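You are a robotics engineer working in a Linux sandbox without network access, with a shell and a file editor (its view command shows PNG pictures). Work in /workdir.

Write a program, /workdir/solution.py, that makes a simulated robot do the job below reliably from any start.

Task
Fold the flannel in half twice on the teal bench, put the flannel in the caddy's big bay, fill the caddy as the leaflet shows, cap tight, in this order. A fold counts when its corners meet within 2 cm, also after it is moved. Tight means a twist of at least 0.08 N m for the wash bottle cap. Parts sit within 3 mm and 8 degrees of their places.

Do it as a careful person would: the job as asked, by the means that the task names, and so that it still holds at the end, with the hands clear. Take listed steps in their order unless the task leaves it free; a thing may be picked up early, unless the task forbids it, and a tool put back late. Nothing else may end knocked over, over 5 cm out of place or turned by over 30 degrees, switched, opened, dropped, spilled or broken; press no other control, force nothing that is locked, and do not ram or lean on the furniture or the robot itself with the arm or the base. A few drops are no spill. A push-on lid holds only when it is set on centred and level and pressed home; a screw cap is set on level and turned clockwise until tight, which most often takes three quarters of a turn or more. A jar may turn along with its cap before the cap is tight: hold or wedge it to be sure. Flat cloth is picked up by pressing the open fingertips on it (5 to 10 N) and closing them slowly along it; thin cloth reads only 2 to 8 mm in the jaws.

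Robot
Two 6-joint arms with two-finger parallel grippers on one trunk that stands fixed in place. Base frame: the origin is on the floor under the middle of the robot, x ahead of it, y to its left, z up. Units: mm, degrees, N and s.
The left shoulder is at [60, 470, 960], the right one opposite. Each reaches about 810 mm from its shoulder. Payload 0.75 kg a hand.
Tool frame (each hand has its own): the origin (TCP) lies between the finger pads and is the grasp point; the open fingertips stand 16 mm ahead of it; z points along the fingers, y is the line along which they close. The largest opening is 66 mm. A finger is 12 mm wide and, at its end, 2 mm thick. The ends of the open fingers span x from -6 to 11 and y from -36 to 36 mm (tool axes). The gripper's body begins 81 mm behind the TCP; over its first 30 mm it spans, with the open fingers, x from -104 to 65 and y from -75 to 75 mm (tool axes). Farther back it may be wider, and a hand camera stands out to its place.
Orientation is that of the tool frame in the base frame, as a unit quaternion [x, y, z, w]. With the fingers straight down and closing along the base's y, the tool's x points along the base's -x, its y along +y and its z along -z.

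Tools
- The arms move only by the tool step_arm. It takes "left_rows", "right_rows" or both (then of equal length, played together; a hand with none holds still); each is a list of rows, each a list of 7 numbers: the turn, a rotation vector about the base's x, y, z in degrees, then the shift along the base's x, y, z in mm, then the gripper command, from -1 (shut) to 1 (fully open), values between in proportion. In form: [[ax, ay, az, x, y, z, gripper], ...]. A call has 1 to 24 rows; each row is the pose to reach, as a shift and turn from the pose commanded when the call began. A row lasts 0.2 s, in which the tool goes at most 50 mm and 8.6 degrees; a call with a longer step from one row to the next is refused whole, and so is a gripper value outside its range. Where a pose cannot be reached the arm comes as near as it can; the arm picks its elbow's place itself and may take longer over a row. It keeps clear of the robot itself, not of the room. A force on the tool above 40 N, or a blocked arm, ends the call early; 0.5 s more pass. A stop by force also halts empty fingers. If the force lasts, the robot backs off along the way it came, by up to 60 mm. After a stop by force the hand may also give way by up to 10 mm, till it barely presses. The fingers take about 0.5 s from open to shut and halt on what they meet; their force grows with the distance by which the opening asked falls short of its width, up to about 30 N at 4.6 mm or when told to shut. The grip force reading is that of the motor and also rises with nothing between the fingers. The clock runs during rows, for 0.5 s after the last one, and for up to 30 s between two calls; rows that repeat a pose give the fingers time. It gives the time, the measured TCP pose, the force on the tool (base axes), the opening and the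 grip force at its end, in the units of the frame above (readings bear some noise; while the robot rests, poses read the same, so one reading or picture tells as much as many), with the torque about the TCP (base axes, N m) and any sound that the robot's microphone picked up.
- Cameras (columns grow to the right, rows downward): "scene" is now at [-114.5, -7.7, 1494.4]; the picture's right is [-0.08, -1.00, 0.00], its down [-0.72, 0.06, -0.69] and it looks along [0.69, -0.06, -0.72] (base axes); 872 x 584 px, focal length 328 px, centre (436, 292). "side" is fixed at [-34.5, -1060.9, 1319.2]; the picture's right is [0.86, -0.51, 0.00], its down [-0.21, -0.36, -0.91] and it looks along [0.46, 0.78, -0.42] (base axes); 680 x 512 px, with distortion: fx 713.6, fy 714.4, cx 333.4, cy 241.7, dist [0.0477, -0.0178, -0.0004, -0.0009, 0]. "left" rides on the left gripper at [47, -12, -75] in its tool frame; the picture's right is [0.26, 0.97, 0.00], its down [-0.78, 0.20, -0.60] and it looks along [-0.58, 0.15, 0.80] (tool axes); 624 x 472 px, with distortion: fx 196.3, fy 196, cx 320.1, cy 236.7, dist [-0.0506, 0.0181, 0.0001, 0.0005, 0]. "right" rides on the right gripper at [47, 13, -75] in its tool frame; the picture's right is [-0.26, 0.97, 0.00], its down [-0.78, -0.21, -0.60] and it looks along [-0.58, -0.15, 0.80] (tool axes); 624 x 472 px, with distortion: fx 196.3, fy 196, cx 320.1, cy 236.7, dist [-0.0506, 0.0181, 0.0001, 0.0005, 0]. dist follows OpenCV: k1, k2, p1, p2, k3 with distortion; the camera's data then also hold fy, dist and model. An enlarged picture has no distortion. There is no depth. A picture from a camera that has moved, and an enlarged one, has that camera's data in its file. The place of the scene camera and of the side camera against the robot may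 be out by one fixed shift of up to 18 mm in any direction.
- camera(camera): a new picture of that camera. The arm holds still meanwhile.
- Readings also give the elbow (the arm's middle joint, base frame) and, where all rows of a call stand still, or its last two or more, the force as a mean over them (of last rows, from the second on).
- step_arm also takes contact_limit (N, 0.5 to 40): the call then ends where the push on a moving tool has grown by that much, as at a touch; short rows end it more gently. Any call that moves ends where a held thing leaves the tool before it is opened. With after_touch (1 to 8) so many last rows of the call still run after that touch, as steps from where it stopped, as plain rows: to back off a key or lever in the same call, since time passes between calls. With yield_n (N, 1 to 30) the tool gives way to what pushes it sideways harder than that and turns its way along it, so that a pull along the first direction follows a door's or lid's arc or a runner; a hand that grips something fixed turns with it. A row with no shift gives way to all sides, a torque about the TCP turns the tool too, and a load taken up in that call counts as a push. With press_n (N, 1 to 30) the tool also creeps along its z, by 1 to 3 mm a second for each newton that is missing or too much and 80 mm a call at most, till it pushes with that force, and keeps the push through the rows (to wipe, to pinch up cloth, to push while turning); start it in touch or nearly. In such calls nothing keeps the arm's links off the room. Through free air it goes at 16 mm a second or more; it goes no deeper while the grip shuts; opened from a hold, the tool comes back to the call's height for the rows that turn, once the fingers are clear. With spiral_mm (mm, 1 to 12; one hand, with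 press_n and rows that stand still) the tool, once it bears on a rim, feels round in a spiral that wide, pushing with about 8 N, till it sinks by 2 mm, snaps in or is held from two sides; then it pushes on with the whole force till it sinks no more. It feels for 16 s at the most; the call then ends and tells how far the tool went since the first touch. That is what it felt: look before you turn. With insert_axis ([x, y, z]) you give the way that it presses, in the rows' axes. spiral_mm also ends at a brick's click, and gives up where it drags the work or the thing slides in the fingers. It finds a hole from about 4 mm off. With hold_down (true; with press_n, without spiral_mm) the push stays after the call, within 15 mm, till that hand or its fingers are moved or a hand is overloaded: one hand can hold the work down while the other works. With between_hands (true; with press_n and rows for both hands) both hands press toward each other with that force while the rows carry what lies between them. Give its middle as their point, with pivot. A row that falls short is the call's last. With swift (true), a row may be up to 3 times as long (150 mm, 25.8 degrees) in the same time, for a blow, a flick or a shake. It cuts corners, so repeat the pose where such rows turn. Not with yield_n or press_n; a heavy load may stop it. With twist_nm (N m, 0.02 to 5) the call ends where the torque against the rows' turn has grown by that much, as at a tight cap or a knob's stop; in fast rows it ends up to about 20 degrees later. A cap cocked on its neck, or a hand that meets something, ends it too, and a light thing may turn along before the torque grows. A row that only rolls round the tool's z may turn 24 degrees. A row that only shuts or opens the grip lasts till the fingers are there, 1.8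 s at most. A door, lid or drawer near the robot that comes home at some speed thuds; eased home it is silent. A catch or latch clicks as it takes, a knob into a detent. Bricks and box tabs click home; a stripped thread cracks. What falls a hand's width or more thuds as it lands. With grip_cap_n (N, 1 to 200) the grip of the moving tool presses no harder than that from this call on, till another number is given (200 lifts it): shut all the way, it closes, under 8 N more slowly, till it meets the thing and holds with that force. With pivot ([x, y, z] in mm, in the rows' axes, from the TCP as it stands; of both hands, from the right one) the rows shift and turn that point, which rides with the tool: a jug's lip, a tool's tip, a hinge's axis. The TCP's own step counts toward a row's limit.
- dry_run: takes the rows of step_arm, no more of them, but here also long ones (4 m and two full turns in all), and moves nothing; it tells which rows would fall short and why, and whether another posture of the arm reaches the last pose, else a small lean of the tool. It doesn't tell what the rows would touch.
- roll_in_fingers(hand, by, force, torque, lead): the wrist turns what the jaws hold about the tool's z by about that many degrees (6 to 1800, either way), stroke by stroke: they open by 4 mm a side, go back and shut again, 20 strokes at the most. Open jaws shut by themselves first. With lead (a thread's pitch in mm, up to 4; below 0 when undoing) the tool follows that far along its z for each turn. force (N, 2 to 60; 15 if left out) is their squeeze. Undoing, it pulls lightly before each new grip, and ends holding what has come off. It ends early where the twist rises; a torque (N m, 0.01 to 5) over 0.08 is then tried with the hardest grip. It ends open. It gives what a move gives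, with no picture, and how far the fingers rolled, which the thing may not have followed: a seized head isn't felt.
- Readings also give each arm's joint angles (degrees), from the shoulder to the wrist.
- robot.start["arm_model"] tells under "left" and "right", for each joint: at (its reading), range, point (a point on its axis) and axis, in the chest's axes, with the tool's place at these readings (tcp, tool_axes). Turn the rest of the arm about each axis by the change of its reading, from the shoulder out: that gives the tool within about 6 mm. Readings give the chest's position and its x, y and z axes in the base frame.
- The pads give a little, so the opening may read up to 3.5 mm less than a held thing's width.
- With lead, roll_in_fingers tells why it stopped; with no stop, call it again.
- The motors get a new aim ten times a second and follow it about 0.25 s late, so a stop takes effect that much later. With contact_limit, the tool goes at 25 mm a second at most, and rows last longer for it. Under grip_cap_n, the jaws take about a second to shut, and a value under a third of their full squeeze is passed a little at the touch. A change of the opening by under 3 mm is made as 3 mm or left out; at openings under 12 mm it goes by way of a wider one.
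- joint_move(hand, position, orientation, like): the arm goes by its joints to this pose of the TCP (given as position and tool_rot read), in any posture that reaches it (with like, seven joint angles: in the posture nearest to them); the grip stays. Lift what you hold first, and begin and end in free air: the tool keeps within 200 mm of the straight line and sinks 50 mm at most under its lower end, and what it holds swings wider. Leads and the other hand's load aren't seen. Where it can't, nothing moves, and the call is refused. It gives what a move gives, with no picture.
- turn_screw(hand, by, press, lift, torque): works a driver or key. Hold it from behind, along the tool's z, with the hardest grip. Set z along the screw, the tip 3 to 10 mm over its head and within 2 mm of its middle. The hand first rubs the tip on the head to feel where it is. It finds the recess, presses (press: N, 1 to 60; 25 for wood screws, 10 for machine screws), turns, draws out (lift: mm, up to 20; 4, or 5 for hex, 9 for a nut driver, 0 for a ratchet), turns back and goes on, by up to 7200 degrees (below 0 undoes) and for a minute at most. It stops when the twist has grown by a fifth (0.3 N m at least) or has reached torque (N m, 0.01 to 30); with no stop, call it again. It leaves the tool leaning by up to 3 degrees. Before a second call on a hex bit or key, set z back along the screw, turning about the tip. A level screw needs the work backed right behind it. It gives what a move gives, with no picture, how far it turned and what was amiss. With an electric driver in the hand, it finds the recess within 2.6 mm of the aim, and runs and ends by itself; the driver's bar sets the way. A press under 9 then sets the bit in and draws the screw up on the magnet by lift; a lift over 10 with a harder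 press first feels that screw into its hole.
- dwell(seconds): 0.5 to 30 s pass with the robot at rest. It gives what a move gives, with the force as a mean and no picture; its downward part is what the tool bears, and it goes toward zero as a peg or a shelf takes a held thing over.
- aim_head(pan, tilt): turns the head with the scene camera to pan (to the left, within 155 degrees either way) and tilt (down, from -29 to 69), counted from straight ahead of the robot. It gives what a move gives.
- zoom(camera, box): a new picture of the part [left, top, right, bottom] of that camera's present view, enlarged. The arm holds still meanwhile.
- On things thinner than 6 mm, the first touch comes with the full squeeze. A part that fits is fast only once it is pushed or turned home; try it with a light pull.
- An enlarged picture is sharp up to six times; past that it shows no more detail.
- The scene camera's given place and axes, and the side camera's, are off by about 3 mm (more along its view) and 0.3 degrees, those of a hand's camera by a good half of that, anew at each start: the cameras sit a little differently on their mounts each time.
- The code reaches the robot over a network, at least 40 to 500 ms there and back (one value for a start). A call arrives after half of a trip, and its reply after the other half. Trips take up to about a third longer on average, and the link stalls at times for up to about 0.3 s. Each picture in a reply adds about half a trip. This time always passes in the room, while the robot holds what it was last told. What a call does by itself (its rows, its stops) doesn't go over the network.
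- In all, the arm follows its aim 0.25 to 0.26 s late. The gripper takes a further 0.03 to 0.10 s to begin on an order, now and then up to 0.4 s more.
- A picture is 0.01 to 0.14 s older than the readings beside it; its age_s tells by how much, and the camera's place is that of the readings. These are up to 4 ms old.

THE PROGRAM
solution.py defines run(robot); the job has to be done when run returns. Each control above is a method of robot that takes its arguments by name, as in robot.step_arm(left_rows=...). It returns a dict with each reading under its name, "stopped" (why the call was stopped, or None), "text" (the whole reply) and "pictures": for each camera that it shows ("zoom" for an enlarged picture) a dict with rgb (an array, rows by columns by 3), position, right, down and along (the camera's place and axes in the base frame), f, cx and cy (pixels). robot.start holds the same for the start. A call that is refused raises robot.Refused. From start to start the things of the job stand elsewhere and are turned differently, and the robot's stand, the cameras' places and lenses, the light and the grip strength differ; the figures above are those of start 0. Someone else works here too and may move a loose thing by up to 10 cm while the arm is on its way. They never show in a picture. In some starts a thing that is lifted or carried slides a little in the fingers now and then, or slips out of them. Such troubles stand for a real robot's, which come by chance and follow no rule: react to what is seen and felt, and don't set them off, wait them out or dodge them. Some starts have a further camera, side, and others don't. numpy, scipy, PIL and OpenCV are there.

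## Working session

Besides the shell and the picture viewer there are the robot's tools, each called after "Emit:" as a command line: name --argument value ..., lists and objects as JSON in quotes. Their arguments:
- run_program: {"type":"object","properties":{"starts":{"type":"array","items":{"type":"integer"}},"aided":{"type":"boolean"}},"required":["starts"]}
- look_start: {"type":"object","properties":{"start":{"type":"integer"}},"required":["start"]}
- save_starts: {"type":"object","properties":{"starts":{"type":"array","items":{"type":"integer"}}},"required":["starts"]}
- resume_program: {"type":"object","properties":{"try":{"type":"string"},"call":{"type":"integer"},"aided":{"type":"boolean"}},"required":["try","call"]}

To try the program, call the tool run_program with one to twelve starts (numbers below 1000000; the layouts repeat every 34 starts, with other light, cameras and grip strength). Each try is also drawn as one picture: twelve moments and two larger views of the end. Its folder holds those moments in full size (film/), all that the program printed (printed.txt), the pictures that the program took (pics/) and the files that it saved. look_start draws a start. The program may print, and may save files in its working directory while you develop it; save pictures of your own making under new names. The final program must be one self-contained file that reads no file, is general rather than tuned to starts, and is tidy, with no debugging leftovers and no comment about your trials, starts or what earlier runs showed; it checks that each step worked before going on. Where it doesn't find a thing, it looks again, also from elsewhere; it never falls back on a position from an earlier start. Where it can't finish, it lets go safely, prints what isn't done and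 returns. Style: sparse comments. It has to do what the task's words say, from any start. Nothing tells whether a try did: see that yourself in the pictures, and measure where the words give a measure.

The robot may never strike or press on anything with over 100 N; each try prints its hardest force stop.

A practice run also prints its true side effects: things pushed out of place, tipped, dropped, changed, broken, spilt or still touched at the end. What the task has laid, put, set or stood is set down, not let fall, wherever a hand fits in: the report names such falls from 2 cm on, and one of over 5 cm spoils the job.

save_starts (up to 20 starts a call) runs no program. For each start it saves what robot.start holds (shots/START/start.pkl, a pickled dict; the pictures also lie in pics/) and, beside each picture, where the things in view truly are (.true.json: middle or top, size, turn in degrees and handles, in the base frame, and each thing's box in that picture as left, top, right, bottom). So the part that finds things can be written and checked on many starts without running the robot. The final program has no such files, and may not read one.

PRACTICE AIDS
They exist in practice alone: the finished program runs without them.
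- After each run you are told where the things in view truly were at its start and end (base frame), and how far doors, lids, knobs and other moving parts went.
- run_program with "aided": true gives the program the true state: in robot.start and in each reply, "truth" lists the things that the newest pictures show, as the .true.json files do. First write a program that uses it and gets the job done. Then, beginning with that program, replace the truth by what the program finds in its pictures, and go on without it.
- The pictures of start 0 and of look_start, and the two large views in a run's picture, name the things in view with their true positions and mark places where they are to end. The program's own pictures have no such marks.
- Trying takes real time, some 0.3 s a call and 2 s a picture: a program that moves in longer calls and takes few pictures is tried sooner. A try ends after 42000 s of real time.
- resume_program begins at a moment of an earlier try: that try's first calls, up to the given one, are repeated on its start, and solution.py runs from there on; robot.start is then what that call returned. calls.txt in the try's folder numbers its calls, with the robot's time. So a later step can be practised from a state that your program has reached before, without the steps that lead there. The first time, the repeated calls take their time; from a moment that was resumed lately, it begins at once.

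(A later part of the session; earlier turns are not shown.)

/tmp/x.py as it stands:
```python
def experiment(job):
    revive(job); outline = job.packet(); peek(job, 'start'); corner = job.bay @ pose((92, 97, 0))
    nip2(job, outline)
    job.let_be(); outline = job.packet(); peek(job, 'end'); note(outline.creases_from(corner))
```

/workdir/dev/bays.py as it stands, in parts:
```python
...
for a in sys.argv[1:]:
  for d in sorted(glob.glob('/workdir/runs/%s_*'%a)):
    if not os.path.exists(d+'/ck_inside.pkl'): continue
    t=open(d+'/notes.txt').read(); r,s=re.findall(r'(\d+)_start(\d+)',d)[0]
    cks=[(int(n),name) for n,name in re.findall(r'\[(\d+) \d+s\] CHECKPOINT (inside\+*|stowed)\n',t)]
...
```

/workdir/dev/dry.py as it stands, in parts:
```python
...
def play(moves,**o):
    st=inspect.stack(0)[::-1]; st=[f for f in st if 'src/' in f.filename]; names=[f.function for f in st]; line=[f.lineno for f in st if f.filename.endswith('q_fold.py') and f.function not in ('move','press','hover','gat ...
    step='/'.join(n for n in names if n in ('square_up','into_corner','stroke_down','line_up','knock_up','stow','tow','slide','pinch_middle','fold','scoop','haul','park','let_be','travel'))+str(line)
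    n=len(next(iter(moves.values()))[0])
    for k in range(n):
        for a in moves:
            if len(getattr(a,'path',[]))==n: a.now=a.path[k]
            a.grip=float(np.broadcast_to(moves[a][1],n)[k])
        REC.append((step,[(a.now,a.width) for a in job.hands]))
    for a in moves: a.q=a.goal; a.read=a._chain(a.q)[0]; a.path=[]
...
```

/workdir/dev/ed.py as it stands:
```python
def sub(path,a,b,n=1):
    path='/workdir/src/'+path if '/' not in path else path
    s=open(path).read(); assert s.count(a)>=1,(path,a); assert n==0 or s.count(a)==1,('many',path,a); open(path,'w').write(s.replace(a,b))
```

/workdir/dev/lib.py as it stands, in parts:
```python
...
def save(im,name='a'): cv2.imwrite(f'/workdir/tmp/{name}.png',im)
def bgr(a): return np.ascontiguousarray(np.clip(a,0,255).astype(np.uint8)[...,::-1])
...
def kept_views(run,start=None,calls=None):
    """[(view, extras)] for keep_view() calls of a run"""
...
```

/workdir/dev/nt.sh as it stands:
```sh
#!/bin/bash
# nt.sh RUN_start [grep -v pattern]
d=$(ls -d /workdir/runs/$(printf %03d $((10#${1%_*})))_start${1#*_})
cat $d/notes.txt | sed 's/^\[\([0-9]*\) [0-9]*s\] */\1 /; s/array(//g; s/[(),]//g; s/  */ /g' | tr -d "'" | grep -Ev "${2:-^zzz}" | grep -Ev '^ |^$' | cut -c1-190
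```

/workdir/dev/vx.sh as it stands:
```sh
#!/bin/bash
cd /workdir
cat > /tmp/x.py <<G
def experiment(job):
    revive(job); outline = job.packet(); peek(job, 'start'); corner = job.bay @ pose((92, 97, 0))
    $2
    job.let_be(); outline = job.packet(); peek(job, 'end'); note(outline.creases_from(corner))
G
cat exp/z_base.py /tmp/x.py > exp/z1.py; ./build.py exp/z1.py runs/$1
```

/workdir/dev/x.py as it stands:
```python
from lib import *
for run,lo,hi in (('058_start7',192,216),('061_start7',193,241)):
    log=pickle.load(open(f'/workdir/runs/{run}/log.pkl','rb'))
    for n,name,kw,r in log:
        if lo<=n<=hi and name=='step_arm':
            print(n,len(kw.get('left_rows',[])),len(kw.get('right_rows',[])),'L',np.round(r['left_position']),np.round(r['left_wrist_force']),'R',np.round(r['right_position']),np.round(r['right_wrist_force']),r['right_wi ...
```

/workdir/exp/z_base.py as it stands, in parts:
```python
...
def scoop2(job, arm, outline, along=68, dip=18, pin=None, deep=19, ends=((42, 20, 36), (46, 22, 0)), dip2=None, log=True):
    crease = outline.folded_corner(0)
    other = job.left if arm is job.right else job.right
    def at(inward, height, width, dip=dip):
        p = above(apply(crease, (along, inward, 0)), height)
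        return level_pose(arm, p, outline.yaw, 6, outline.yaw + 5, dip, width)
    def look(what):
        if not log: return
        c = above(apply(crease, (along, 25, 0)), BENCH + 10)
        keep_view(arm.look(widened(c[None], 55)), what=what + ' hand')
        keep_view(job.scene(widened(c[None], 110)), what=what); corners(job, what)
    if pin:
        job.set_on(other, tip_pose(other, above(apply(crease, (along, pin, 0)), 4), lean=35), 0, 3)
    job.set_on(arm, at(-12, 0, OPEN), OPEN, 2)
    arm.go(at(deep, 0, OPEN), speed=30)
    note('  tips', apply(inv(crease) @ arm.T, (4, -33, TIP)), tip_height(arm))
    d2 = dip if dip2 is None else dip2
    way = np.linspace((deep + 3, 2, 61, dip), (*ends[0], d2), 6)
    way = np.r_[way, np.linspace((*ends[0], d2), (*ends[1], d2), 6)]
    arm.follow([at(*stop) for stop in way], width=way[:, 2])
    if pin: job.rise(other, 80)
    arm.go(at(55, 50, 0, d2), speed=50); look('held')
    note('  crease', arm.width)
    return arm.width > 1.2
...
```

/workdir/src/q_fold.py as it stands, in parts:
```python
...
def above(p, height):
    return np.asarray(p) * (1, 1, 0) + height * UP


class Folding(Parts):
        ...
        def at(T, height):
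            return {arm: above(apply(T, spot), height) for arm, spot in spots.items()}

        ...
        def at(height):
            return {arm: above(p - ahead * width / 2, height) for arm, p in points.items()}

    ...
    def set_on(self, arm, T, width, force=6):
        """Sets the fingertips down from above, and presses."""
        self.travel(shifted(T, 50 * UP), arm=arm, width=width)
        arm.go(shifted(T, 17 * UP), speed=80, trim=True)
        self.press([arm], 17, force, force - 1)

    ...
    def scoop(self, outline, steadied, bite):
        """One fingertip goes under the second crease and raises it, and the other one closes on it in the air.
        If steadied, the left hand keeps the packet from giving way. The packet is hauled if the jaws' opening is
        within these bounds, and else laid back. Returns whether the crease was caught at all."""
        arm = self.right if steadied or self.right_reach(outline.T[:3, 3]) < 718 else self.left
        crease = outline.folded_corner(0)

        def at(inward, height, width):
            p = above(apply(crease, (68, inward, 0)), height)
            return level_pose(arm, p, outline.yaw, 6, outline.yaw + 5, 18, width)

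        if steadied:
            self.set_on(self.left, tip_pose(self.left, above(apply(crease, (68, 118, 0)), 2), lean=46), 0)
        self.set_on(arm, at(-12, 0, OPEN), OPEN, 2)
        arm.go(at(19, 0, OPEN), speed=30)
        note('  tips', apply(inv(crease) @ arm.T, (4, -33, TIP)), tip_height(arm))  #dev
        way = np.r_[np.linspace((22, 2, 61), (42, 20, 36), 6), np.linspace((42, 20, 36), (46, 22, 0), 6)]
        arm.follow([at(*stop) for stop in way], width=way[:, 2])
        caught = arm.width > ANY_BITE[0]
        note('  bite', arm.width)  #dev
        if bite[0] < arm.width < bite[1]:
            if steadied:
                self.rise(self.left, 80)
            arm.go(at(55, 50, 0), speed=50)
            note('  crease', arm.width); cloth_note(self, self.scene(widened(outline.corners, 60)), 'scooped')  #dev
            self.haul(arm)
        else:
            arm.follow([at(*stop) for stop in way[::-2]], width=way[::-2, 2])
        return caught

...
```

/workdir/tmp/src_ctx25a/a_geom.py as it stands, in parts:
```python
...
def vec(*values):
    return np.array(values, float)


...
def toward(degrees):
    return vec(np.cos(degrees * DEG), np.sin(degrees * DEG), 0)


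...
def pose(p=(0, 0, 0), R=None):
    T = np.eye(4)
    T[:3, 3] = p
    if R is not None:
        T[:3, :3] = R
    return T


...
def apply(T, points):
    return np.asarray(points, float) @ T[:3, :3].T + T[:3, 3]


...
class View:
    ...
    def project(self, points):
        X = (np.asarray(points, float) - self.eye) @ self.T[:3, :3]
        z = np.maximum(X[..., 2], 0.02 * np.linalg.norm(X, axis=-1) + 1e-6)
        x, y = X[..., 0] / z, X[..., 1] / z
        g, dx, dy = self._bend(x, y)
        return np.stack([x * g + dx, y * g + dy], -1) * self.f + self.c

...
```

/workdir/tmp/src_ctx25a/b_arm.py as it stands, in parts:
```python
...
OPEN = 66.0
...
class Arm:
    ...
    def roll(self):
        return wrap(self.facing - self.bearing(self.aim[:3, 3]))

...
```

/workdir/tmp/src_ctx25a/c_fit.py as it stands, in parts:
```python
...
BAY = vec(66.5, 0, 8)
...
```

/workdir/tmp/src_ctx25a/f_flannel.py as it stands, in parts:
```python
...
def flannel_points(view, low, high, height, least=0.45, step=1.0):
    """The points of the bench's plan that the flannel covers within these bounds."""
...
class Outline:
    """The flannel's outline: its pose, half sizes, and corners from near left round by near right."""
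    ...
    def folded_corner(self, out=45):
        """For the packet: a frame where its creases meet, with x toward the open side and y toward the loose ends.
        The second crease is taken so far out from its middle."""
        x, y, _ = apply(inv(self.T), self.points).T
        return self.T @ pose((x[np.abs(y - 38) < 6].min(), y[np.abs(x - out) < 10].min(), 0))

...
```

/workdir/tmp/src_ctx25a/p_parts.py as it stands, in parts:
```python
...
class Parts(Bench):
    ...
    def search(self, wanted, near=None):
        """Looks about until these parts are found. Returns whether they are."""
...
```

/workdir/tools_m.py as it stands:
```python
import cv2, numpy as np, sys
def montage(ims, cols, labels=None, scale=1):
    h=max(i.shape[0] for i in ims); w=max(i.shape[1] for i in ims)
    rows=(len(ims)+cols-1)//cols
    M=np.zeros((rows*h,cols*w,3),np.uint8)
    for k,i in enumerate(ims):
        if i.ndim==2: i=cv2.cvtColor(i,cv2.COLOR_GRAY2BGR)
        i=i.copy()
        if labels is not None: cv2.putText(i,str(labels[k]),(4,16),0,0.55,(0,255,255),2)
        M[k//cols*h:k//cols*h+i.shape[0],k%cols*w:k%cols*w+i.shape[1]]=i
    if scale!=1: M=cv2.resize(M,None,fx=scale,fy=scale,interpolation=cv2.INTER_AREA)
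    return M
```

View /workdir/tmp/a.png

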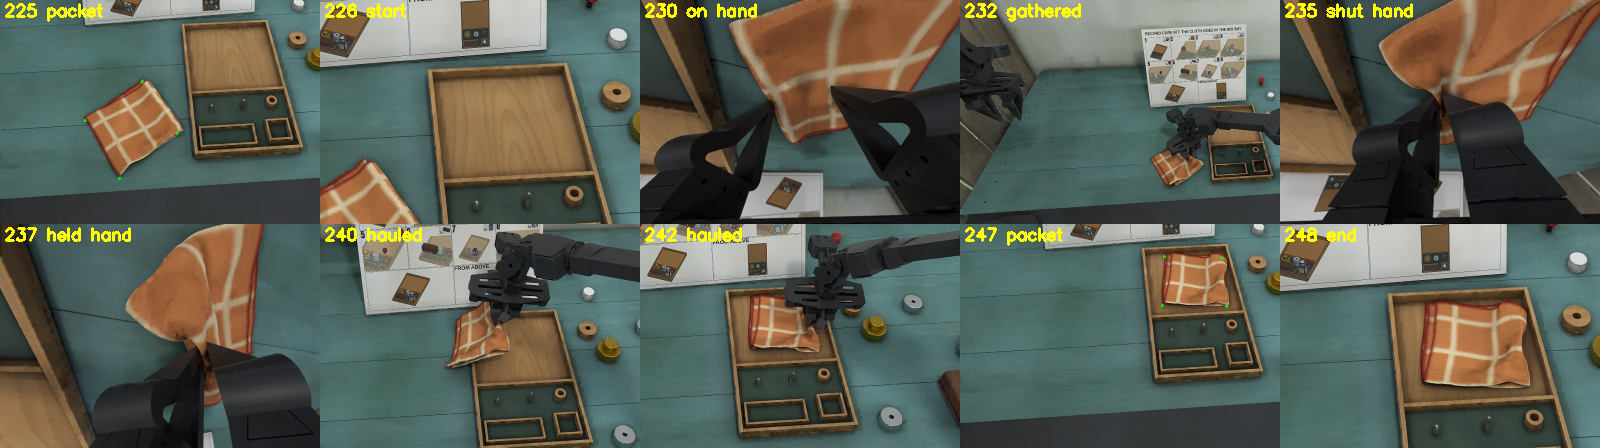

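Emit:
resume_program --try "212_start2054" --call 335 --aided true

```text
start 2054: the program ran to its end; ended at 748 s after 26 calls; force stops 0; side effects: none; picture: runs/218_start2054/film.png
truly, at the start (base frame, mm): flannel middle [460.0, 183.0, 741.0], its own corners [[254.0, 264.0, 741.0], [375.0, -12.0, 741.0], [655.0, 105.0, 744.0], [534.0, 381.0, 743.0]], 100% lying open; teal bench top [570.0, -20.0, 740.0], turned -90.0 degrees; caddy's big bay top [501.0, -170.0, 748.0], turned -90.0 degrees; velvet record brush middle [311.0, -475.0, 758.0], turned -177.0 degrees; record wash bottle middle [419.0, -541.0, 780.0], turned 42.0 degrees; record weight middle [484.0, -365.0, 758.0], turned -95.0 degrees; spindle adapter middle [546.0, -468.0, 749.0], turned 155.0 degrees; spindle adapter middle [284.0, -338.0, 749.0], turned -162.0 degrees; stylus brush middle [744.0, -344.0, 760.0], turned -31.0 degrees; wash bottle cap middle [660.0, -367.0, 749.0], turned 115.0 degrees; brush stand middle [545.0, -335.0, 749.0], turned 180.0 degrees; record care caddy middle [435.0, -170.0, 761.0], turned -90.0 degrees
truly, at the end (base frame, mm): flannel middle [504.0, -158.0, 754.0], its own corners [[572.0, -88.0, 749.0], [575.0, -114.0, 755.0], [562.0, -70.0, 772.0], [566.0, -79.0, 751.0]], 29% lying open; teal bench top [570.0, -20.0, 740.0], turned -90.0 degrees; caddy's big bay top [501.0, -170.0, 748.0], turned -90.0 degrees; velvet record brush middle [311.0, -475.0, 758.0], turned -177.0 degrees; record wash bottle middle [419.0, -541.0, 780.0], turned 42.0 degrees; record weight middle [484.0, -365.0, 758.0], turned -95.0 degrees; spindle adapter middle [546.0, -468.0, 749.0], turned 155.0 degrees; spindle adapter middle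 [284.0, -338.0, 749.0], turned -162.0 degrees; stylus brush middle [744.0, -344.0, 760.0], turned -31.0 degrees; wash bottle cap middle [660.0, -367.0, 749.0], turned 115.0 degrees; brush stand middle [545.0, -335.0, 749.0], turned 180.0 degrees; record care caddy middle [435.0, -170.0, 761.0], turned -90.0 degrees
```

```bash
cd /workdir; dev/vx.sh '185_start1025/ck_cal.pkl' 'nip2(job, outline)'
```

```text
resume at call 32
2537 lines
```

Emit:
resume_program --try "184_start1025" --call 191 --aided true

```text
start 1025: the program ran to its end; ended at 505 s after 27 calls; force stops 0; side effects: none; picture: runs/219_start1025/film.png
truly, at the start (base frame, mm): flannel middle [511.0, 173.0, 741.0], its own corners [[325.0, 294.0, 741.0], [388.0, -1.0, 741.0], [686.0, 56.0, 741.0], [624.0, 351.0, 743.0]], 100% lying open; teal bench top [670.0, -20.0, 740.0], turned -90.0 degrees; caddy's big bay top [601.0, -170.0, 748.0], turned -90.0 degrees; velvet record brush middle [376.0, -417.0, 758.0], turned 109.0 degrees; record wash bottle middle [774.0, -379.0, 780.0], turned -127.0 degrees; record weight middle [617.0, -405.0, 758.0], turned -59.0 degrees; spindle adapter middle [705.0, -391.0, 749.0], turned -115.0 degrees; spindle adapter middle [483.0, -492.0, 749.0], turned -58.0 degrees; stylus brush middle [503.0, -429.0, 760.0], turned -48.0 degrees; wash bottle cap middle [541.0, -360.0, 749.0], turned -131.0 degrees; record care caddy middle [535.0, -170.0, 761.0], turned -90.0 degrees; brush stand middle [645.0, -335.0, 749.0], turned 180.0 degrees
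truly, at the end (base frame, mm): flannel middle [592.0, -159.0, 755.0], its own corners [[655.0, -74.0, 758.0], [637.0, -112.0, 754.0], [640.0, -70.0, 769.0], [647.0, -76.0, 757.0]], 28% lying open; teal bench top [670.0, -20.0, 740.0], turned -90.0 degrees; caddy's big bay top [601.0, -170.0, 748.0], turned -90.0 degrees; velvet record brush middle [376.0, -417.0, 758.0], turned 109.0 degrees; record wash bottle middle [774.0, -379.0, 780.0], turned -127.0 degrees; record weight middle [617.0, -405.0, 758.0], turned -59.0 degrees; spindle adapter middle [705.0, -391.0, 749.0], turned -115.0 degrees; spindle adapter middle [483.0, -492.0, 749.0], turned -58.0 degrees; stylus brush middle [503.0, -429.0, 760.0], turned -48.0 degrees; wash bottle cap middle [541.0, -360.0, 749.0], turned -131.0 degrees; record care caddy middle [535.0, -170.0, 761.0], turned -90.0 degrees; brush stand middle [645.0, -335.0, 749.0], turned 180.0 degrees
```

```bash
cd /workdir; dev/vx.sh '212_start2045/ck_beside.pkl' 'nip2(job, outline)'
```

```text
resume at call 199
2537 lines
```

```bash
cd /workdir/dev && ./nt.sh 218_2054 'settle|follow|tips|^[0-9]* packet'; ./nt.sh 219_1025 'settle|follow|tips|^[0-9]* packet'
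```

```text
225 TRUE packet [[392 131 1] [379 151 4] [379 151 3] [384 137 1]] top 21.00 AB 10 DC 1 max 24
226 PEEK start [[-199 204 -7] [-207 210 -7] [-212 224 -5] [-212 224 -4]] top 13.00 max 24
229 press [right 0.8 push 14.0 f 12.7 [-3.5 -4.6]]
230 CORN on [[394 131 1] [386 137 1] [381 151 3] [381 151 4]] top 21.00 max 24
232 TRUE gathered [[389 139 1] [381 143 4] [376 158 3] [381 144 1]] top 35.00 AB 9 DC 16 max 23
233 raised [np.float641.7] [-2]
235 CORN shut [[391 142 1] [382 148 1] [378 162 3] [383 146 5]] top 34.00 max 24
235 pinch 2.00
237 CORN held [[390 145 1] [382 151 1] [377 165 3] [386 151 4]] top 63.00 max 24
237 crease 1.80
240 TRUE hauled [[549 6 1] [561 -17 7] [542 29 3] [542 14 1]] top 91.00 AB 11 DC 50 max 50
242 TRUE hauled [[570 -88 9] [573 -115 15] [560 -70 32] [564 -79 11]] top 48.00 AB 11 DC 50 max 50
247 TRUE packet [[570 -88 9] [573 -114 15] [560 -70 32] [564 -79 11]] top 43.00 AB 11 DC 49 max 49
248 PEEK end [[-21 -15 1] [-27 -6 3] [-31 3 24] [-18 -41 7]] top 35.00 max 49
248 [166.17 168.87]
248 END wall 68.91 cpu 1.84
35 TRUE packet [[478 119 1] [468 138 5] [469 138 4] [476 123 2]] top 23.00 AB 5 DC 1 max 22
36 PEEK start [[-215 198 -7] [-217 202 -6] [-224 217 -4] [-225 217 -3]] top 15.00 max 22
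39 press [right -0.3 push 14.0 f 10.4 [-7.1 -7.8]]
40 press [right -0.3 push 17.6 f 13.8 [3.4 3.8]]
41 CORN on [[478 127 1] [475 132 2] [468 146 4] [467 146 5]] top 23.00 max 22
43 TRUE gathered [[476 129 1] [468 136 5] [463 142 4] [470 128 2]] top 28.00 AB 6 DC 8 max 19
44 raised [np.float643.7] [0]
46 CORN shut [[476 135 1] [471 130 2] [464 143 4] [470 138 5]] top 28.00 max 15
46 pinch 8.60
48 CORN held [[475 136 1] [470 132 2] [463 145 4] [469 140 5]] top 71.00 max 15
48 crease 8.50
51 TRUE hauled [[644 4 1] [645 -24 6] [634 16 4] [637 2 2]] top 93.00 AB 7 DC 42 max 42
53 TRUE hauled [[655 -80 17] [637 -119 14] [640 -75 29] [647 -82 17]] top 43.00 AB 8 DC 47 max 47
58 TRUE packet [[655 -80 18] [637 -118 14] [640 -76 29] [647 -82 17]] top 41.00 AB 8 DC 45 max 45
59 PEEK end [[-38 -1 10] [-46 -3 9] [-53 3 21] [-56 -39 6]] top 33.00 max 45
59 [175.46 165.77]
59 END wall 95.03 cpu 2.19
```

```bash
cd /workdir/dev && cat > nv.py <<'EOF'
# nv.py RUN..: plan views of the packet before the first scoop, aligned on the crease
from lib import *
import re,ast
ims=[];names=[]
for a in sys.argv[1:]:
  for d in sorted(glob.glob('/workdir/runs/%s_*'%a)):
    t=open(d+'/notes.txt').read(); r,s=re.findall(r'(\d+)_start(\d+)',d)[0]
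    m=re.search(r'\[(\d+) \d+s\] CHECKPOINT beside\n',t)
    if not m: continue
    n=int(m[1]); rest=t[m.end():]; w=re.search(r'(bite|crease) (\S+)',rest)[2][:3]
    def offs(txt,head):
        P=np.array(ast.literal_eval(txt),float)[[0,3,2,1]]; return ((P-P[0])@toward(head+90))[1:].round().astype(int)
    h=re.search(r'\[%d \d+s\] packet .* (\S+) 45.00\n.*TRUE packet (\[\[.*\]\]) top (\d+)'%n,t)
    g=re.search(r'\] packet .* (\S+) 45.00\n.*TRUE packet (\[\[.*\]\]) top (\d+)',rest)
    bay=pickle.load(open(d+'/ck_beside.pkl','rb'))['job']['caddy']@pose(above(BAY,0))
    for v,kk in kept_views(int(r),int(s),[n]):
        v.hidden[:]=False
        o=Outline(flannel_points(v,bay[:3,3]+vec(-300,-115,0),bay[:3,3]+vec(135,450,0),12,.65))
        q=round((o.yaw-float(h[1]))/90); o.corners=np.roll(o.corners,q,0)
        C=o.folded_corner(0); X,Y=np.meshgrid(np.arange(-25,175.),np.arange(75,-35.,-1))
        px=v.project(apply(C,np.stack([X,Y,X*0+12],-1).reshape(-1,3))).reshape(*X.shape,2).astype('f4')
        im=cv2.remap(bgr(v.rgb),px[...,0],px[...,1],cv2.INTER_CUBIC); cv2.line(im,(87,79),(99,79),(0,255,0),1)
        cv2.putText(im,'%s t%s > %s'%(offs(h[2],float(h[1]))[2],h[3],offs(g[2],float(g[1]))[1:]),(2,105),0,.45,(255,255,255),1)
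        ims.append(im); names.append('%s_%s %s'%(r,s,w))
save(montage(ims,8,names,1.0))
EOF
python3 nv.py 168 176 185 212
```

```text
(no output)
```

View /workdir/tmp/a.png

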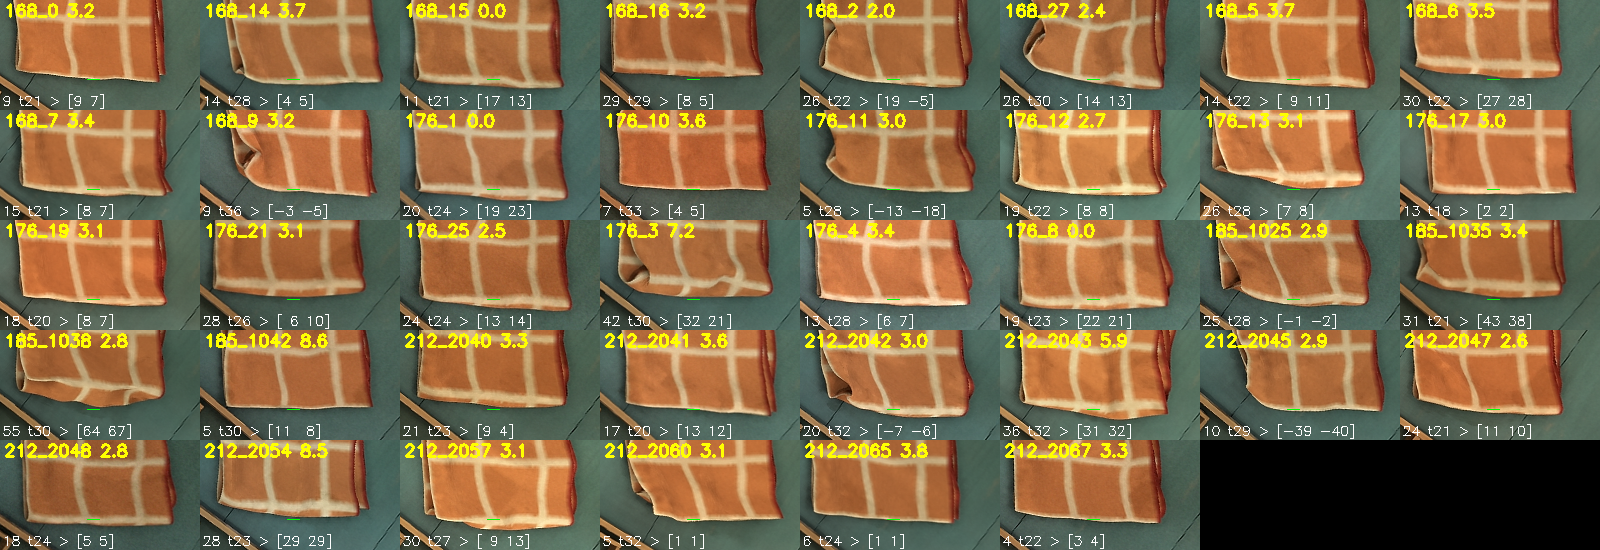

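```bash
cd /workdir; sed -i 's/above(apply(crease, (along, pin, 0)), 4), lean=35), 0, 3)/above(apply(crease, (along, pin, 0)), 2), lean=40), 0, 4)/' exp/z_base.py; dev/vx.sh '212_start2054/ck_beside++.pkl' 'scoop2(job, job.right, outline, pin=118, dip=38) and job.haul(job.right)'
```

```text
resume at call 222
2537 lines
```

Emit:
resume_program --try "212_start2054" --call 222 --aided true

```text
start 2054: the program ran to its end; ended at 525 s after 32 calls; force stops 0; side effects: none; picture: runs/220_start2054/film.png
truly, at the start (base frame, mm): flannel middle [460.0, 183.0, 741.0], its own corners [[254.0, 264.0, 741.0], [375.0, -12.0, 741.0], [655.0, 105.0, 744.0], [534.0, 381.0, 743.0]], 100% lying open; teal bench top [570.0, -20.0, 740.0], turned -90.0 degrees; caddy's big bay top [501.0, -170.0, 748.0], turned -90.0 degrees; velvet record brush middle [311.0, -475.0, 758.0], turned -177.0 degrees; record wash bottle middle [419.0, -541.0, 780.0], turned 42.0 degrees; record weight middle [484.0, -365.0, 758.0], turned -95.0 degrees; spindle adapter middle [546.0, -468.0, 749.0], turned 155.0 degrees; spindle adapter middle [284.0, -338.0, 749.0], turned -162.0 degrees; stylus brush middle [744.0, -344.0, 760.0], turned -31.0 degrees; wash bottle cap middle [660.0, -367.0, 749.0], turned 115.0 degrees; brush stand middle [545.0, -335.0, 749.0], turned 180.0 degrees; record care caddy middle [435.0, -170.0, 761.0], turned -90.0 degrees
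truly, at the end (base frame, mm): flannel middle [494.0, -152.0, 755.0], its own corners [[551.0, -75.0, 749.0], [580.0, -114.0, 749.0], [538.0, -56.0, 777.0], [542.0, -68.0, 768.0]], 30% lying open; teal bench top [570.0, -20.0, 740.0], turned -90.0 degrees; caddy's big bay top [501.0, -170.0, 748.0], turned -90.0 degrees; velvet record brush middle [311.0, -475.0, 758.0], turned -177.0 degrees; record wash bottle middle [419.0, -541.0, 780.0], turned 42.0 degrees; record weight middle [484.0, -365.0, 758.0], turned -95.0 degrees; spindle adapter middle [546.0, -468.0, 749.0], turned 155.0 degrees; spindle adapter middle [284.0, -338.0, 749.0], turned -162.0 degrees; stylus brush middle [744.0, -344.0, 760.0], turned -31.0 degrees; wash bottle cap middle [660.0, -367.0, 749.0], turned 115.0 degrees; brush stand middle [545.0, -335.0, 749.0], turned 180.0 degrees; record care caddy middle [435.0, -170.0, 761.0], turned -90.0 degrees
```

```bash
cd /workdir/dev && ./nt.sh 220_2054 'settle|follow|^[0-9]* packet'
```

```text
225 TRUE packet [[388 128 1] [374 150 3] [375 151 2] [382 136 1]] top 20.00 AB 10 DC 2 max 26
226 PEEK start [[-203 201 -7] [-209 209 -7] [-216 224 -6] [-217 223 -5]] top 12.00 max 26
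229 press [left 1.5 push 4.0 f 4.4 [-2.6 3.4]]
232 press [right 0.7 push 2.0 f 2.5 [-4.7 -6.1]]
233 tips [71.96 13.35 1.16] 0.67
238 CORN held [[387 139 1] [378 148 1] [371 162 3] [369 163 4]] top 56.00 max 30
238 crease 1.80
241 TRUE hauled [[525 14 1] [563 -11 1] [512 39 3] [517 24 1]] top 83.00 AB 13 DC 71 max 71
243 TRUE hauled [[549 -75 9] [577 -112 9] [536 -56 37] [540 -68 28]] top 47.00 AB 22 DC 75 max 75
253 TRUE packet [[549 -75 9] [578 -114 9] [536 -56 37] [540 -68 28]] top 43.00 AB 22 DC 77 max 77
254 PEEK end [[-42 -2 1] [-51 5 20] [-55 17 29] [-13 -41 1]] top 35.00 max 77
254 [177.18 166.93]
254 END wall 94.72 cpu 2.24
```

```bash
cd /workdir/dev && cat > /tmp/a.py <<'EOF'
import glob,re
rows=[]
for d in sorted(glob.glob('/workdir/runs/*_start*')):
    r=int(d.split('/')[-1][:3])
    if r not in (168,176,185,212) and not 193<=r<=199: continue
    t=open(d+'/notes.txt').read()
    for m in re.finditer(r"press \[\('right', '(\S+) push (\S+) f (\S+)'.*\n(?:.*CORN.*\n)*.*tips \[ *(\S+) +(\S+) +(\S+) *\] (\S+)\n(?:.*CORN.*\n)*.*(?:bite|crease) (\S+)",t):
        rows.append((float(m[5]),d.split('/')[-1],'h0',m[1],'push',m[2],'f',m[3],'h',m[7],'bite',m[8]))
for r in sorted(rows): print(*r)
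EOF
python3 /tmp/a.py
```

```text
-3.12 212_start2040 h0 -0.3 push 2.0 f 2.1 h -0.25 bite 3.30
-2.29 176_start4 h0 -0.7 push 2.0 f 3.6 h -0.93 bite 3.40
3.41 212_start2067 h0 -1.1 push 2.0 f 2.2 h -1.10 bite 3.30
3.54 212_start2057 h0 0.0 push 2.0 f 4.7 h -0.14 bite 3.10
4.63 212_start2065 h0 -0.5 push 2.0 f 5.7 h -0.52 bite 3.80
4.75 176_start19 h0 -0.1 push 2.0 f 4.3 h 0.03 bite 3.10
4.8 212_start2042 h0 -1.0 push 2.0 f 1.7 h -0.91 bite 3.00
7.43 212_start2043 h0 -0.8 push 2.0 f 1.3 h -0.88 bite 5.90
8.02 196_start1025 h0 0.2 push 2.0 f 2.2 h -0.14 bite 0.00
8.57 176_start8 h0 -0.9 push 2.0 f 4.0 h -0.83 bite 2.90
8.92 212_start2054 h0 -0.6 push 2.0 f 3.4 h -0.65 bite 8.50
9.05 176_start17 h0 -1.2 push 2.0 f 4.4 h -1.27 bite 3.00
9.07 198_start1025 h0 0.2 push 2.0 f 3.3 h -0.05 bite 0.00
9.23 212_start2054 h0 -0.8 push 2.0 f 2.0 h -0.73 bite 3.80
9.65 212_start2054 h0 -0.7 push 2.0 f 4.2 h -0.75 bite 8.50
10.5 197_start1025 h0 0.4 push 2.0 f 1.4 h -0.07 bite 0.00
10.56 212_start2047 h0 0.9 push 2.0 f -0.4 h -0.02 bite 2.60
11.53 176_start11 h0 -0.9 push 2.0 f 2.3 h -0.93 bite 3.00
11.81 212_start2045 h0 -1.1 push 2.0 f 1.6 h -0.88 bite 2.90
11.97 185_start1038 h0 -0.4 push 2.0 f -0.7 h -1.74 bite 2.80
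13.71 176_start8 h0 0.7 push 2.0 f 3.5 h 0.75 bite 0.00
13.84 212_start2054 h0 0.6 push 2.0 f 5.8 h 0.58 bite 0.00
14.01 212_start2060 h0 -1.9 push 2.0 f 1.7 h -2.29 bite 3.10
14.2 212_start2054 h0 0.9 push 2.0 f 1.5 h 0.69 bite 0.00
14.42 194_start1025 h0 2.0 push 2.0 f 2.9 h 0.78 bite 0.00
14.68 176_start25 h0 -0.7 push 2.0 f 3.5 h -0.36 bite 2.50
14.79 199_start1025 h0 -0.0 push 2.0 f 2.7 h 0.33 bite 7.90
15.02 212_start2054 h0 1.4 push 2.0 f 1.6 h 1.46 bite 0.00
15.38 212_start2054 h0 0.5 push 2.0 f 1.5 h 0.49 bite 0.00
15.46 212_start2054 h0 -0.1 push 2.0 f 3.1 h 0.11 bite 0.00
15.65 212_start2054 h0 1.2 push 2.0 f 3.5 h 1.23 bite 0.00
15.98 212_start2054 h0 0.9 push 2.0 f 3.8 h 1.07 bite 0.00
16.14 212_start2054 h0 0.8 push 2.0 f 3.1 h 1.00 bite 0.00
16.51 212_start2054 h0 0.2 push 2.0 f 2.9 h 0.63 bite 0.00
16.56 176_start10 h0 -1.5 push 2.0 f 1.6 h -1.59 bite 3.60
16.59 193_start1025 h0 0.3 push 2.0 f 2.0 h 0.66 bite 0.00
16.78 176_start3 h0 -0.0 push 2.0 f 1.3 h -0.09 bite 7.20
17.36 212_start2048 h0 -0.0 push 2.0 f 0.8 h -0.25 bite 2.80
18.06 185_start1025 h0 -1.5 push 2.0 f 1.3 h -1.18 bite 2.90
18.19 212_start2054 h0 0.5 push 2.0 f 2.3 h 0.87 bite 0.00
18.85 176_start13 h0 0.1 push 2.0 f 0.2 h 0.65 bite 3.10
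```

```bash
cd /workdir/dev && cat > /tmp/e.py <<'EOF'
from ed import sub
sub('q_fold.py', '''        self.set_on(arm, at(-12, 0, OPEN), OPEN, 2)''', '''        self.set_on(arm, at(-12, 0, OPEN), OPEN)''')
EOF
python3 - < /tmp/e.py; cd ..; dev/vx.sh '212_start2054/ck_beside++.pkl' 'job.scoop(outline, False, ANY_BITE)'
```

```text
resume at call 222
2537 lines
```

Emit:
resume_program --try "212_start2054" --call 222 --aided true

```text
start 2054: the program ran to its end; ended at 508 s after 26 calls; force stops 0; side effects: none; picture: runs/221_start2054/film.png
truly, at the start (base frame, mm): flannel middle [460.0, 183.0, 741.0], its own corners [[254.0, 264.0, 741.0], [375.0, -12.0, 741.0], [655.0, 105.0, 744.0], [534.0, 381.0, 743.0]], 100% lying open; teal bench top [570.0, -20.0, 740.0], turned -90.0 degrees; caddy's big bay top [501.0, -170.0, 748.0], turned -90.0 degrees; velvet record brush middle [311.0, -475.0, 758.0], turned -177.0 degrees; record wash bottle middle [419.0, -541.0, 780.0], turned 42.0 degrees; record weight middle [484.0, -365.0, 758.0], turned -95.0 degrees; spindle adapter middle [546.0, -468.0, 749.0], turned 155.0 degrees; spindle adapter middle [284.0, -338.0, 749.0], turned -162.0 degrees; stylus brush middle [744.0, -344.0, 760.0], turned -31.0 degrees; wash bottle cap middle [660.0, -367.0, 749.0], turned 115.0 degrees; brush stand middle [545.0, -335.0, 749.0], turned 180.0 degrees; record care caddy middle [435.0, -170.0, 761.0], turned -90.0 degrees
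truly, at the end (base frame, mm): flannel middle [508.0, -163.0, 752.0], its own corners [[584.0, -105.0, 749.0], [582.0, -97.0, 754.0], [583.0, -98.0, 753.0], [582.0, -97.0, 749.0]], 28% lying open; teal bench top [570.0, -20.0, 740.0], turned -90.0 degrees; caddy's big bay top [501.0, -170.0, 748.0], turned -90.0 degrees; velvet record brush middle [311.0, -475.0, 758.0], turned -177.0 degrees; record wash bottle middle [419.0, -541.0, 780.0], turned 42.0 degrees; record weight middle [484.0, -365.0, 758.0], turned -95.0 degrees; spindle adapter middle [546.0, -468.0, 749.0], turned 155.0 degrees; spindle adapter middle [284.0, -338.0, 749.0], turned -162.0 degrees; stylus brush middle [744.0, -344.0, 760.0], turned -31.0 degrees; wash bottle cap middle [660.0, -367.0, 749.0], turned 115.0 degrees; brush stand middle [545.0, -335.0, 749.0], turned 180.0 degrees; record care caddy middle [435.0, -170.0, 761.0], turned -90.0 degrees
```

Emit:
resume_program --try "212_start2054" --call 335 --aided true

```text
start 2054: the program ran to its end; ended at 737 s after 15 calls; force stops 0; side effects: none; picture: runs/222_start2054/film.png
truly, at the start (base frame, mm): flannel middle [460.0, 183.0, 741.0], its own corners [[254.0, 264.0, 741.0], [375.0, -12.0, 741.0], [655.0, 105.0, 744.0], [534.0, 381.0, 743.0]], 100% lying open; teal bench top [570.0, -20.0, 740.0], turned -90.0 degrees; caddy's big bay top [501.0, -170.0, 748.0], turned -90.0 degrees; velvet record brush middle [311.0, -475.0, 758.0], turned -177.0 degrees; record wash bottle middle [419.0, -541.0, 780.0], turned 42.0 degrees; record weight middle [484.0, -365.0, 758.0], turned -95.0 degrees; spindle adapter middle [546.0, -468.0, 749.0], turned 155.0 degrees; spindle adapter middle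 [284.0, -338.0, 749.0], turned -162.0 degrees; stylus brush middle [744.0, -344.0, 760.0], turned -31.0 degrees; wash bottle cap middle [660.0, -367.0, 749.0], turned 115.0 degrees; brush stand middle [545.0, -335.0, 749.0], turned 180.0 degrees; record care caddy middle [435.0, -170.0, 761.0], turned -90.0 degrees
truly, at the end (base frame, mm): flannel middle [346.0, 77.0, 744.0], its own corners [[385.0, 159.0, 741.0], [373.0, 179.0, 744.0], [374.0, 179.0, 743.0], [377.0, 165.0, 741.0]], 28% lying open; teal bench top [570.0, -20.0, 740.0], turned -90.0 degrees; caddy's big bay top [501.0, -170.0, 748.0], turned -90.0 degrees; velvet record brush middle [311.0, -475.0, 758.0], turned -177.0 degrees; record wash bottle middle [419.0, -541.0, 780.0], turned 42.0 degrees; record weight middle [484.0, -365.0, 758.0], turned -95.0 degrees; spindle adapter middle [546.0, -468.0, 749.0], turned 155.0 degrees; spindle adapter middle [284.0, -338.0, 749.0], turned -162.0 degrees; stylus brush middle [744.0, -344.0, 760.0], turned -31.0 degrees; wash bottle cap middle [660.0, -367.0, 749.0], turned 115.0 degrees; brush stand middle [545.0, -335.0, 749.0], turned 180.0 degrees; record care caddy middle [435.0, -170.0, 761.0], turned -90.0 degrees
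```

```bash
cd /workdir/dev && for r in 221 222; do ./nt.sh ${r}_2054 'settle|follow|^[0-9]* packet'; done; grep -n "push" ../src/b_arm.py
```

```text
225 TRUE packet [[388 128 1] [374 150 3] [375 151 2] [382 136 1]] top 20.00 AB 10 DC 2 max 26
226 PEEK start [[-203 201 -7] [-209 209 -7] [-216 224 -6] [-217 223 -5]] top 12.00 max 26
229 press [right -0.2 push 6.0 f 4.3 [-6.2 -7.2]]
230 press [right -0.3 push 7.7 f 4.4 [-3. -5.2]]
231 press [right -0.1 push 9.3 f 2.9 [1.2 1.6]]
232 press [right -0.2 push 12.4 f 4.8 [-1.2 -2.8]]
233 press [right -0.2 push 13.6 f 6.6 [1.7 1. ]]
234 tips [70.99 7.68 0.05] -0.50
235 bite 2.10
236 crease 2.10
237 TRUE scooped [[376 157 1] [362 180 4] [364 180 2] [370 165 1]] top 60.00 AB 10 DC 3 max 27
240 TRUE hauled [[579 -19 1] [579 -5 4] [581 -6 3] [577 -9 1]] top 85.00 AB 10 DC 2 max 14
242 TRUE hauled [[582 -104 9] [580 -96 14] [582 -97 13] [580 -96 9]] top 33.00 AB 8 DC 2 max 10
247 TRUE packet [[582 -105 9] [580 -97 14] [581 -98 13] [580 -97 9]] top 31.00 AB 8 DC 2 max 10
248 PEEK end [[-9 -32 1] [-11 -24 1] [-10 -25 5] [-11 -24 6]] top 23.00 max 10
248 [151.12 164.91]
248 END wall 69.09 cpu 2.17
225 TRUE packet [[392 131 1] [379 151 4] [379 151 3] [384 137 1]] top 21.00 AB 10 DC 1 max 24
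226 PEEK start [[-199 204 -7] [-207 210 -7] [-212 224 -5] [-212 224 -4]] top 13.00 max 24
229 press [right 0.5 push 6.0 f 7.8 [-5.5 -7.2]]
230 tips [70.73 11.81 1.08] 0.50
231 bite 0.00
236 TRUE packet [[383 159 1] [371 179 4] [372 179 3] [375 165 1]] top 21.00 AB 10 DC 1 max 24
237 PEEK end [[-208 232 -7] [-216 238 -7] [-219 252 -5] [-220 252 -4]] top 13.00 max 24
237 [ 320.74 -107.74]
237 END wall 33.65 cpu 1.96
177:        and by what it gives under the tool's downward push."""
182:        return ((high + low) + self.trend * (high - low)) / 2 * DEG + self.bias - self.push * J[2] / STIFFNESS
186:        self.trend, self.bias, self.push, self.adrift = np.zeros(6), np.zeros(6), 0.0, True
208:            self.push = 0.0
```

```bash
cd /workdir/dev && cat > /tmp/a.py <<'EOF'
from lib import *
ims=[];names=[]
for r in (193,194):
  for v,k in kept_views(r,1025):
    if 'hand' in k['what'] and 'held' not in k['what']: ims.append(cv2.resize(bgr(v.rgb),(530,400),interpolation=cv2.INTER_AREA)); names.append('%d %s'%(r,k['what']))
save(montage(ims,3,names,1.0))
EOF
python3 - < /tmp/a.py; sed -n 170,262p ../src/b_arm.py
```

```text
            self.error = self.error + self.error_cov @ b
        self.aim = self._true(self.goal)[0]

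    # Moving

    def _lead(self, q):
        """How far each joint's command has to lead it: by its sag, by its friction on the side it moves to,
        and by what it gives under the tool's downward push."""
        T, J, points = self._chain(q)
        out = norm(((T[:3, 3] + points[4]) / 2 - self.shoulder)[:2])
        low = vec(-0.32, 0.1 - 0.0042 * out, -0.92, -0.04, -0.17, -0.2)
        high = vec(0.3, 0.28 - 0.0014 * out, -0.14, 0.08, 0.12, 0.25)
        return ((high + low) + self.trend * (high - low)) / 2 * DEG + self.bias - self.push * J[2] / STIFFNESS

    def rest(self):
        """Takes the arm to be held just where it is, as it is after a stop."""
        self.trend, self.bias, self.push, self.adrift = np.zeros(6), np.zeros(6), 0.0, True
        self.command, self.aim, self.goal = self._chain(self.q + self._lead(self.q))[0], self.T, self.q

    def sync(self):
        """In free air: sets the commanded pose outright, if a stop has left it unknown, and bends a straight elbow."""
        if not self.adrift:
            return
        self.rest()
        T = self.commands([self.raised(self.aim, -99)])[0]
        half = rotvec_of(T[:3, :3]) / 2
        quaternion = np.r_[unit(half) * np.sin(norm(half)), np.cos(norm(half))]
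        try:
            self.take(self.robot.joint_move(hand=self.side, position=T[:3, 3].tolist(), orientation=quaternion.tolist(),
                                             like=self.value("joint angles").tolist()))
        except self.robot.Refused:
            return self.rest()
        self.command, self.aim, self.goal, self.adrift = T, self.T, self.q, False

    def commands(self, path, trim=False):
        """The commands that take the tool along these poses. With trim, the last move's miss is made up for."""
        q, commands = self.q, []
        if path[-1][2, 3] > self.aim[2, 3] + 8:
            self.push = 0.0
        for T in path:
            goal = self._solve(T, q, self._true)
            trend = np.clip(self.trend + (goal - q) / (0.08 * DEG), -1, 1)
            if trim and not commands:
                gain = np.where(trend * self.trend > 0, 1.0, 0.55) * vec(0.7, 0.7, 0.65, 0.45, 0.45, 0.45)
                self.bias = np.clip(self.bias + gain * (self.goal - q), -1.5 * DEG, 1.5 * DEG)
            self.bias = self.bias * np.exp(-np.abs(goal - q).max() / (40 * DEG))
            q, self.trend = goal, trend
            commands.append(self.holding(q))
        self.aim, self.goal = path[-1], q
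        return commands

    def holding(self, q):
        aim = q + self._lead(q)
        aim[2] = max(aim[2], 15 * DEG)
        return self._chain(aim)[0]

    def follow(self, path, width=None, trim=False, **options):
        """Plays tool poses, one a row."""
        play({self: (self.commands(path, trim), self.grip_for(width))}, **options)

    def grip_for(self, width):
        return self.grip if width is None else np.clip(np.asarray(width) / 33 - 1, -1, 1)

    def go(self, *stops, **options):
        go({self: stops}, **options)

    def raised(self, T, height):
        """T lifted to at least this height over the bench, and drawn in if it has to be."""
        T = shifted(T, UP * max(BENCH + height - T[2, 3], 0))
        while self.stretch(T) > 0:
            T = shifted(T, -2 * toward(self.bearing(T[:3, 3])))
        return T

    def arc(self, start, end, step=130.0):
        """Poses from start to end on an arc about the shoulder, so as to stay within reach and not wind or flip the wrist."""
        def unswung(T):
            way = self.bearing(T[:3, 3])
            turn = rot(UP * -way * DEG)
            roll = wrap(facing_of(T) - way)
            return vec(way, roll), pose(turn @ (T[:3, 3] - self.shoulder), rot(UP * -roll * DEG) @ turn @ T[:3, :3])

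        (a, A), (b, B) = unswung(start), unswung(end)
        count = int(max(norm(end[:3, 3] - start[:3, 3]), 3 * abs(b - a)[1], 200 * norm(gap(B, A)[3:])) / step) + 1
        poses, least = [], min(20, self.bend(start)[1] - 1, self.bend(end)[1] - 1)
        for s in np.linspace(0, 1, count + 1):
            (way, roll), T = (a + (b - a) * s) * DEG, nudged(A, gap(B, A) * s)
            T = pose(self.shoulder + rot(UP * way) @ T[:3, 3], rot(UP * (way + roll)) @ T[:3, :3])
            while self.bend(T)[1] < least:
                T[:3, :3] = rot(toward(way / DEG + 90) * 2 * DEG) @ T[:3, :3]
            poses.append(self.raised(T, -99))
        return poses[:-1] + [end]

    def swing(self, T, speed=230.0, **options):
```

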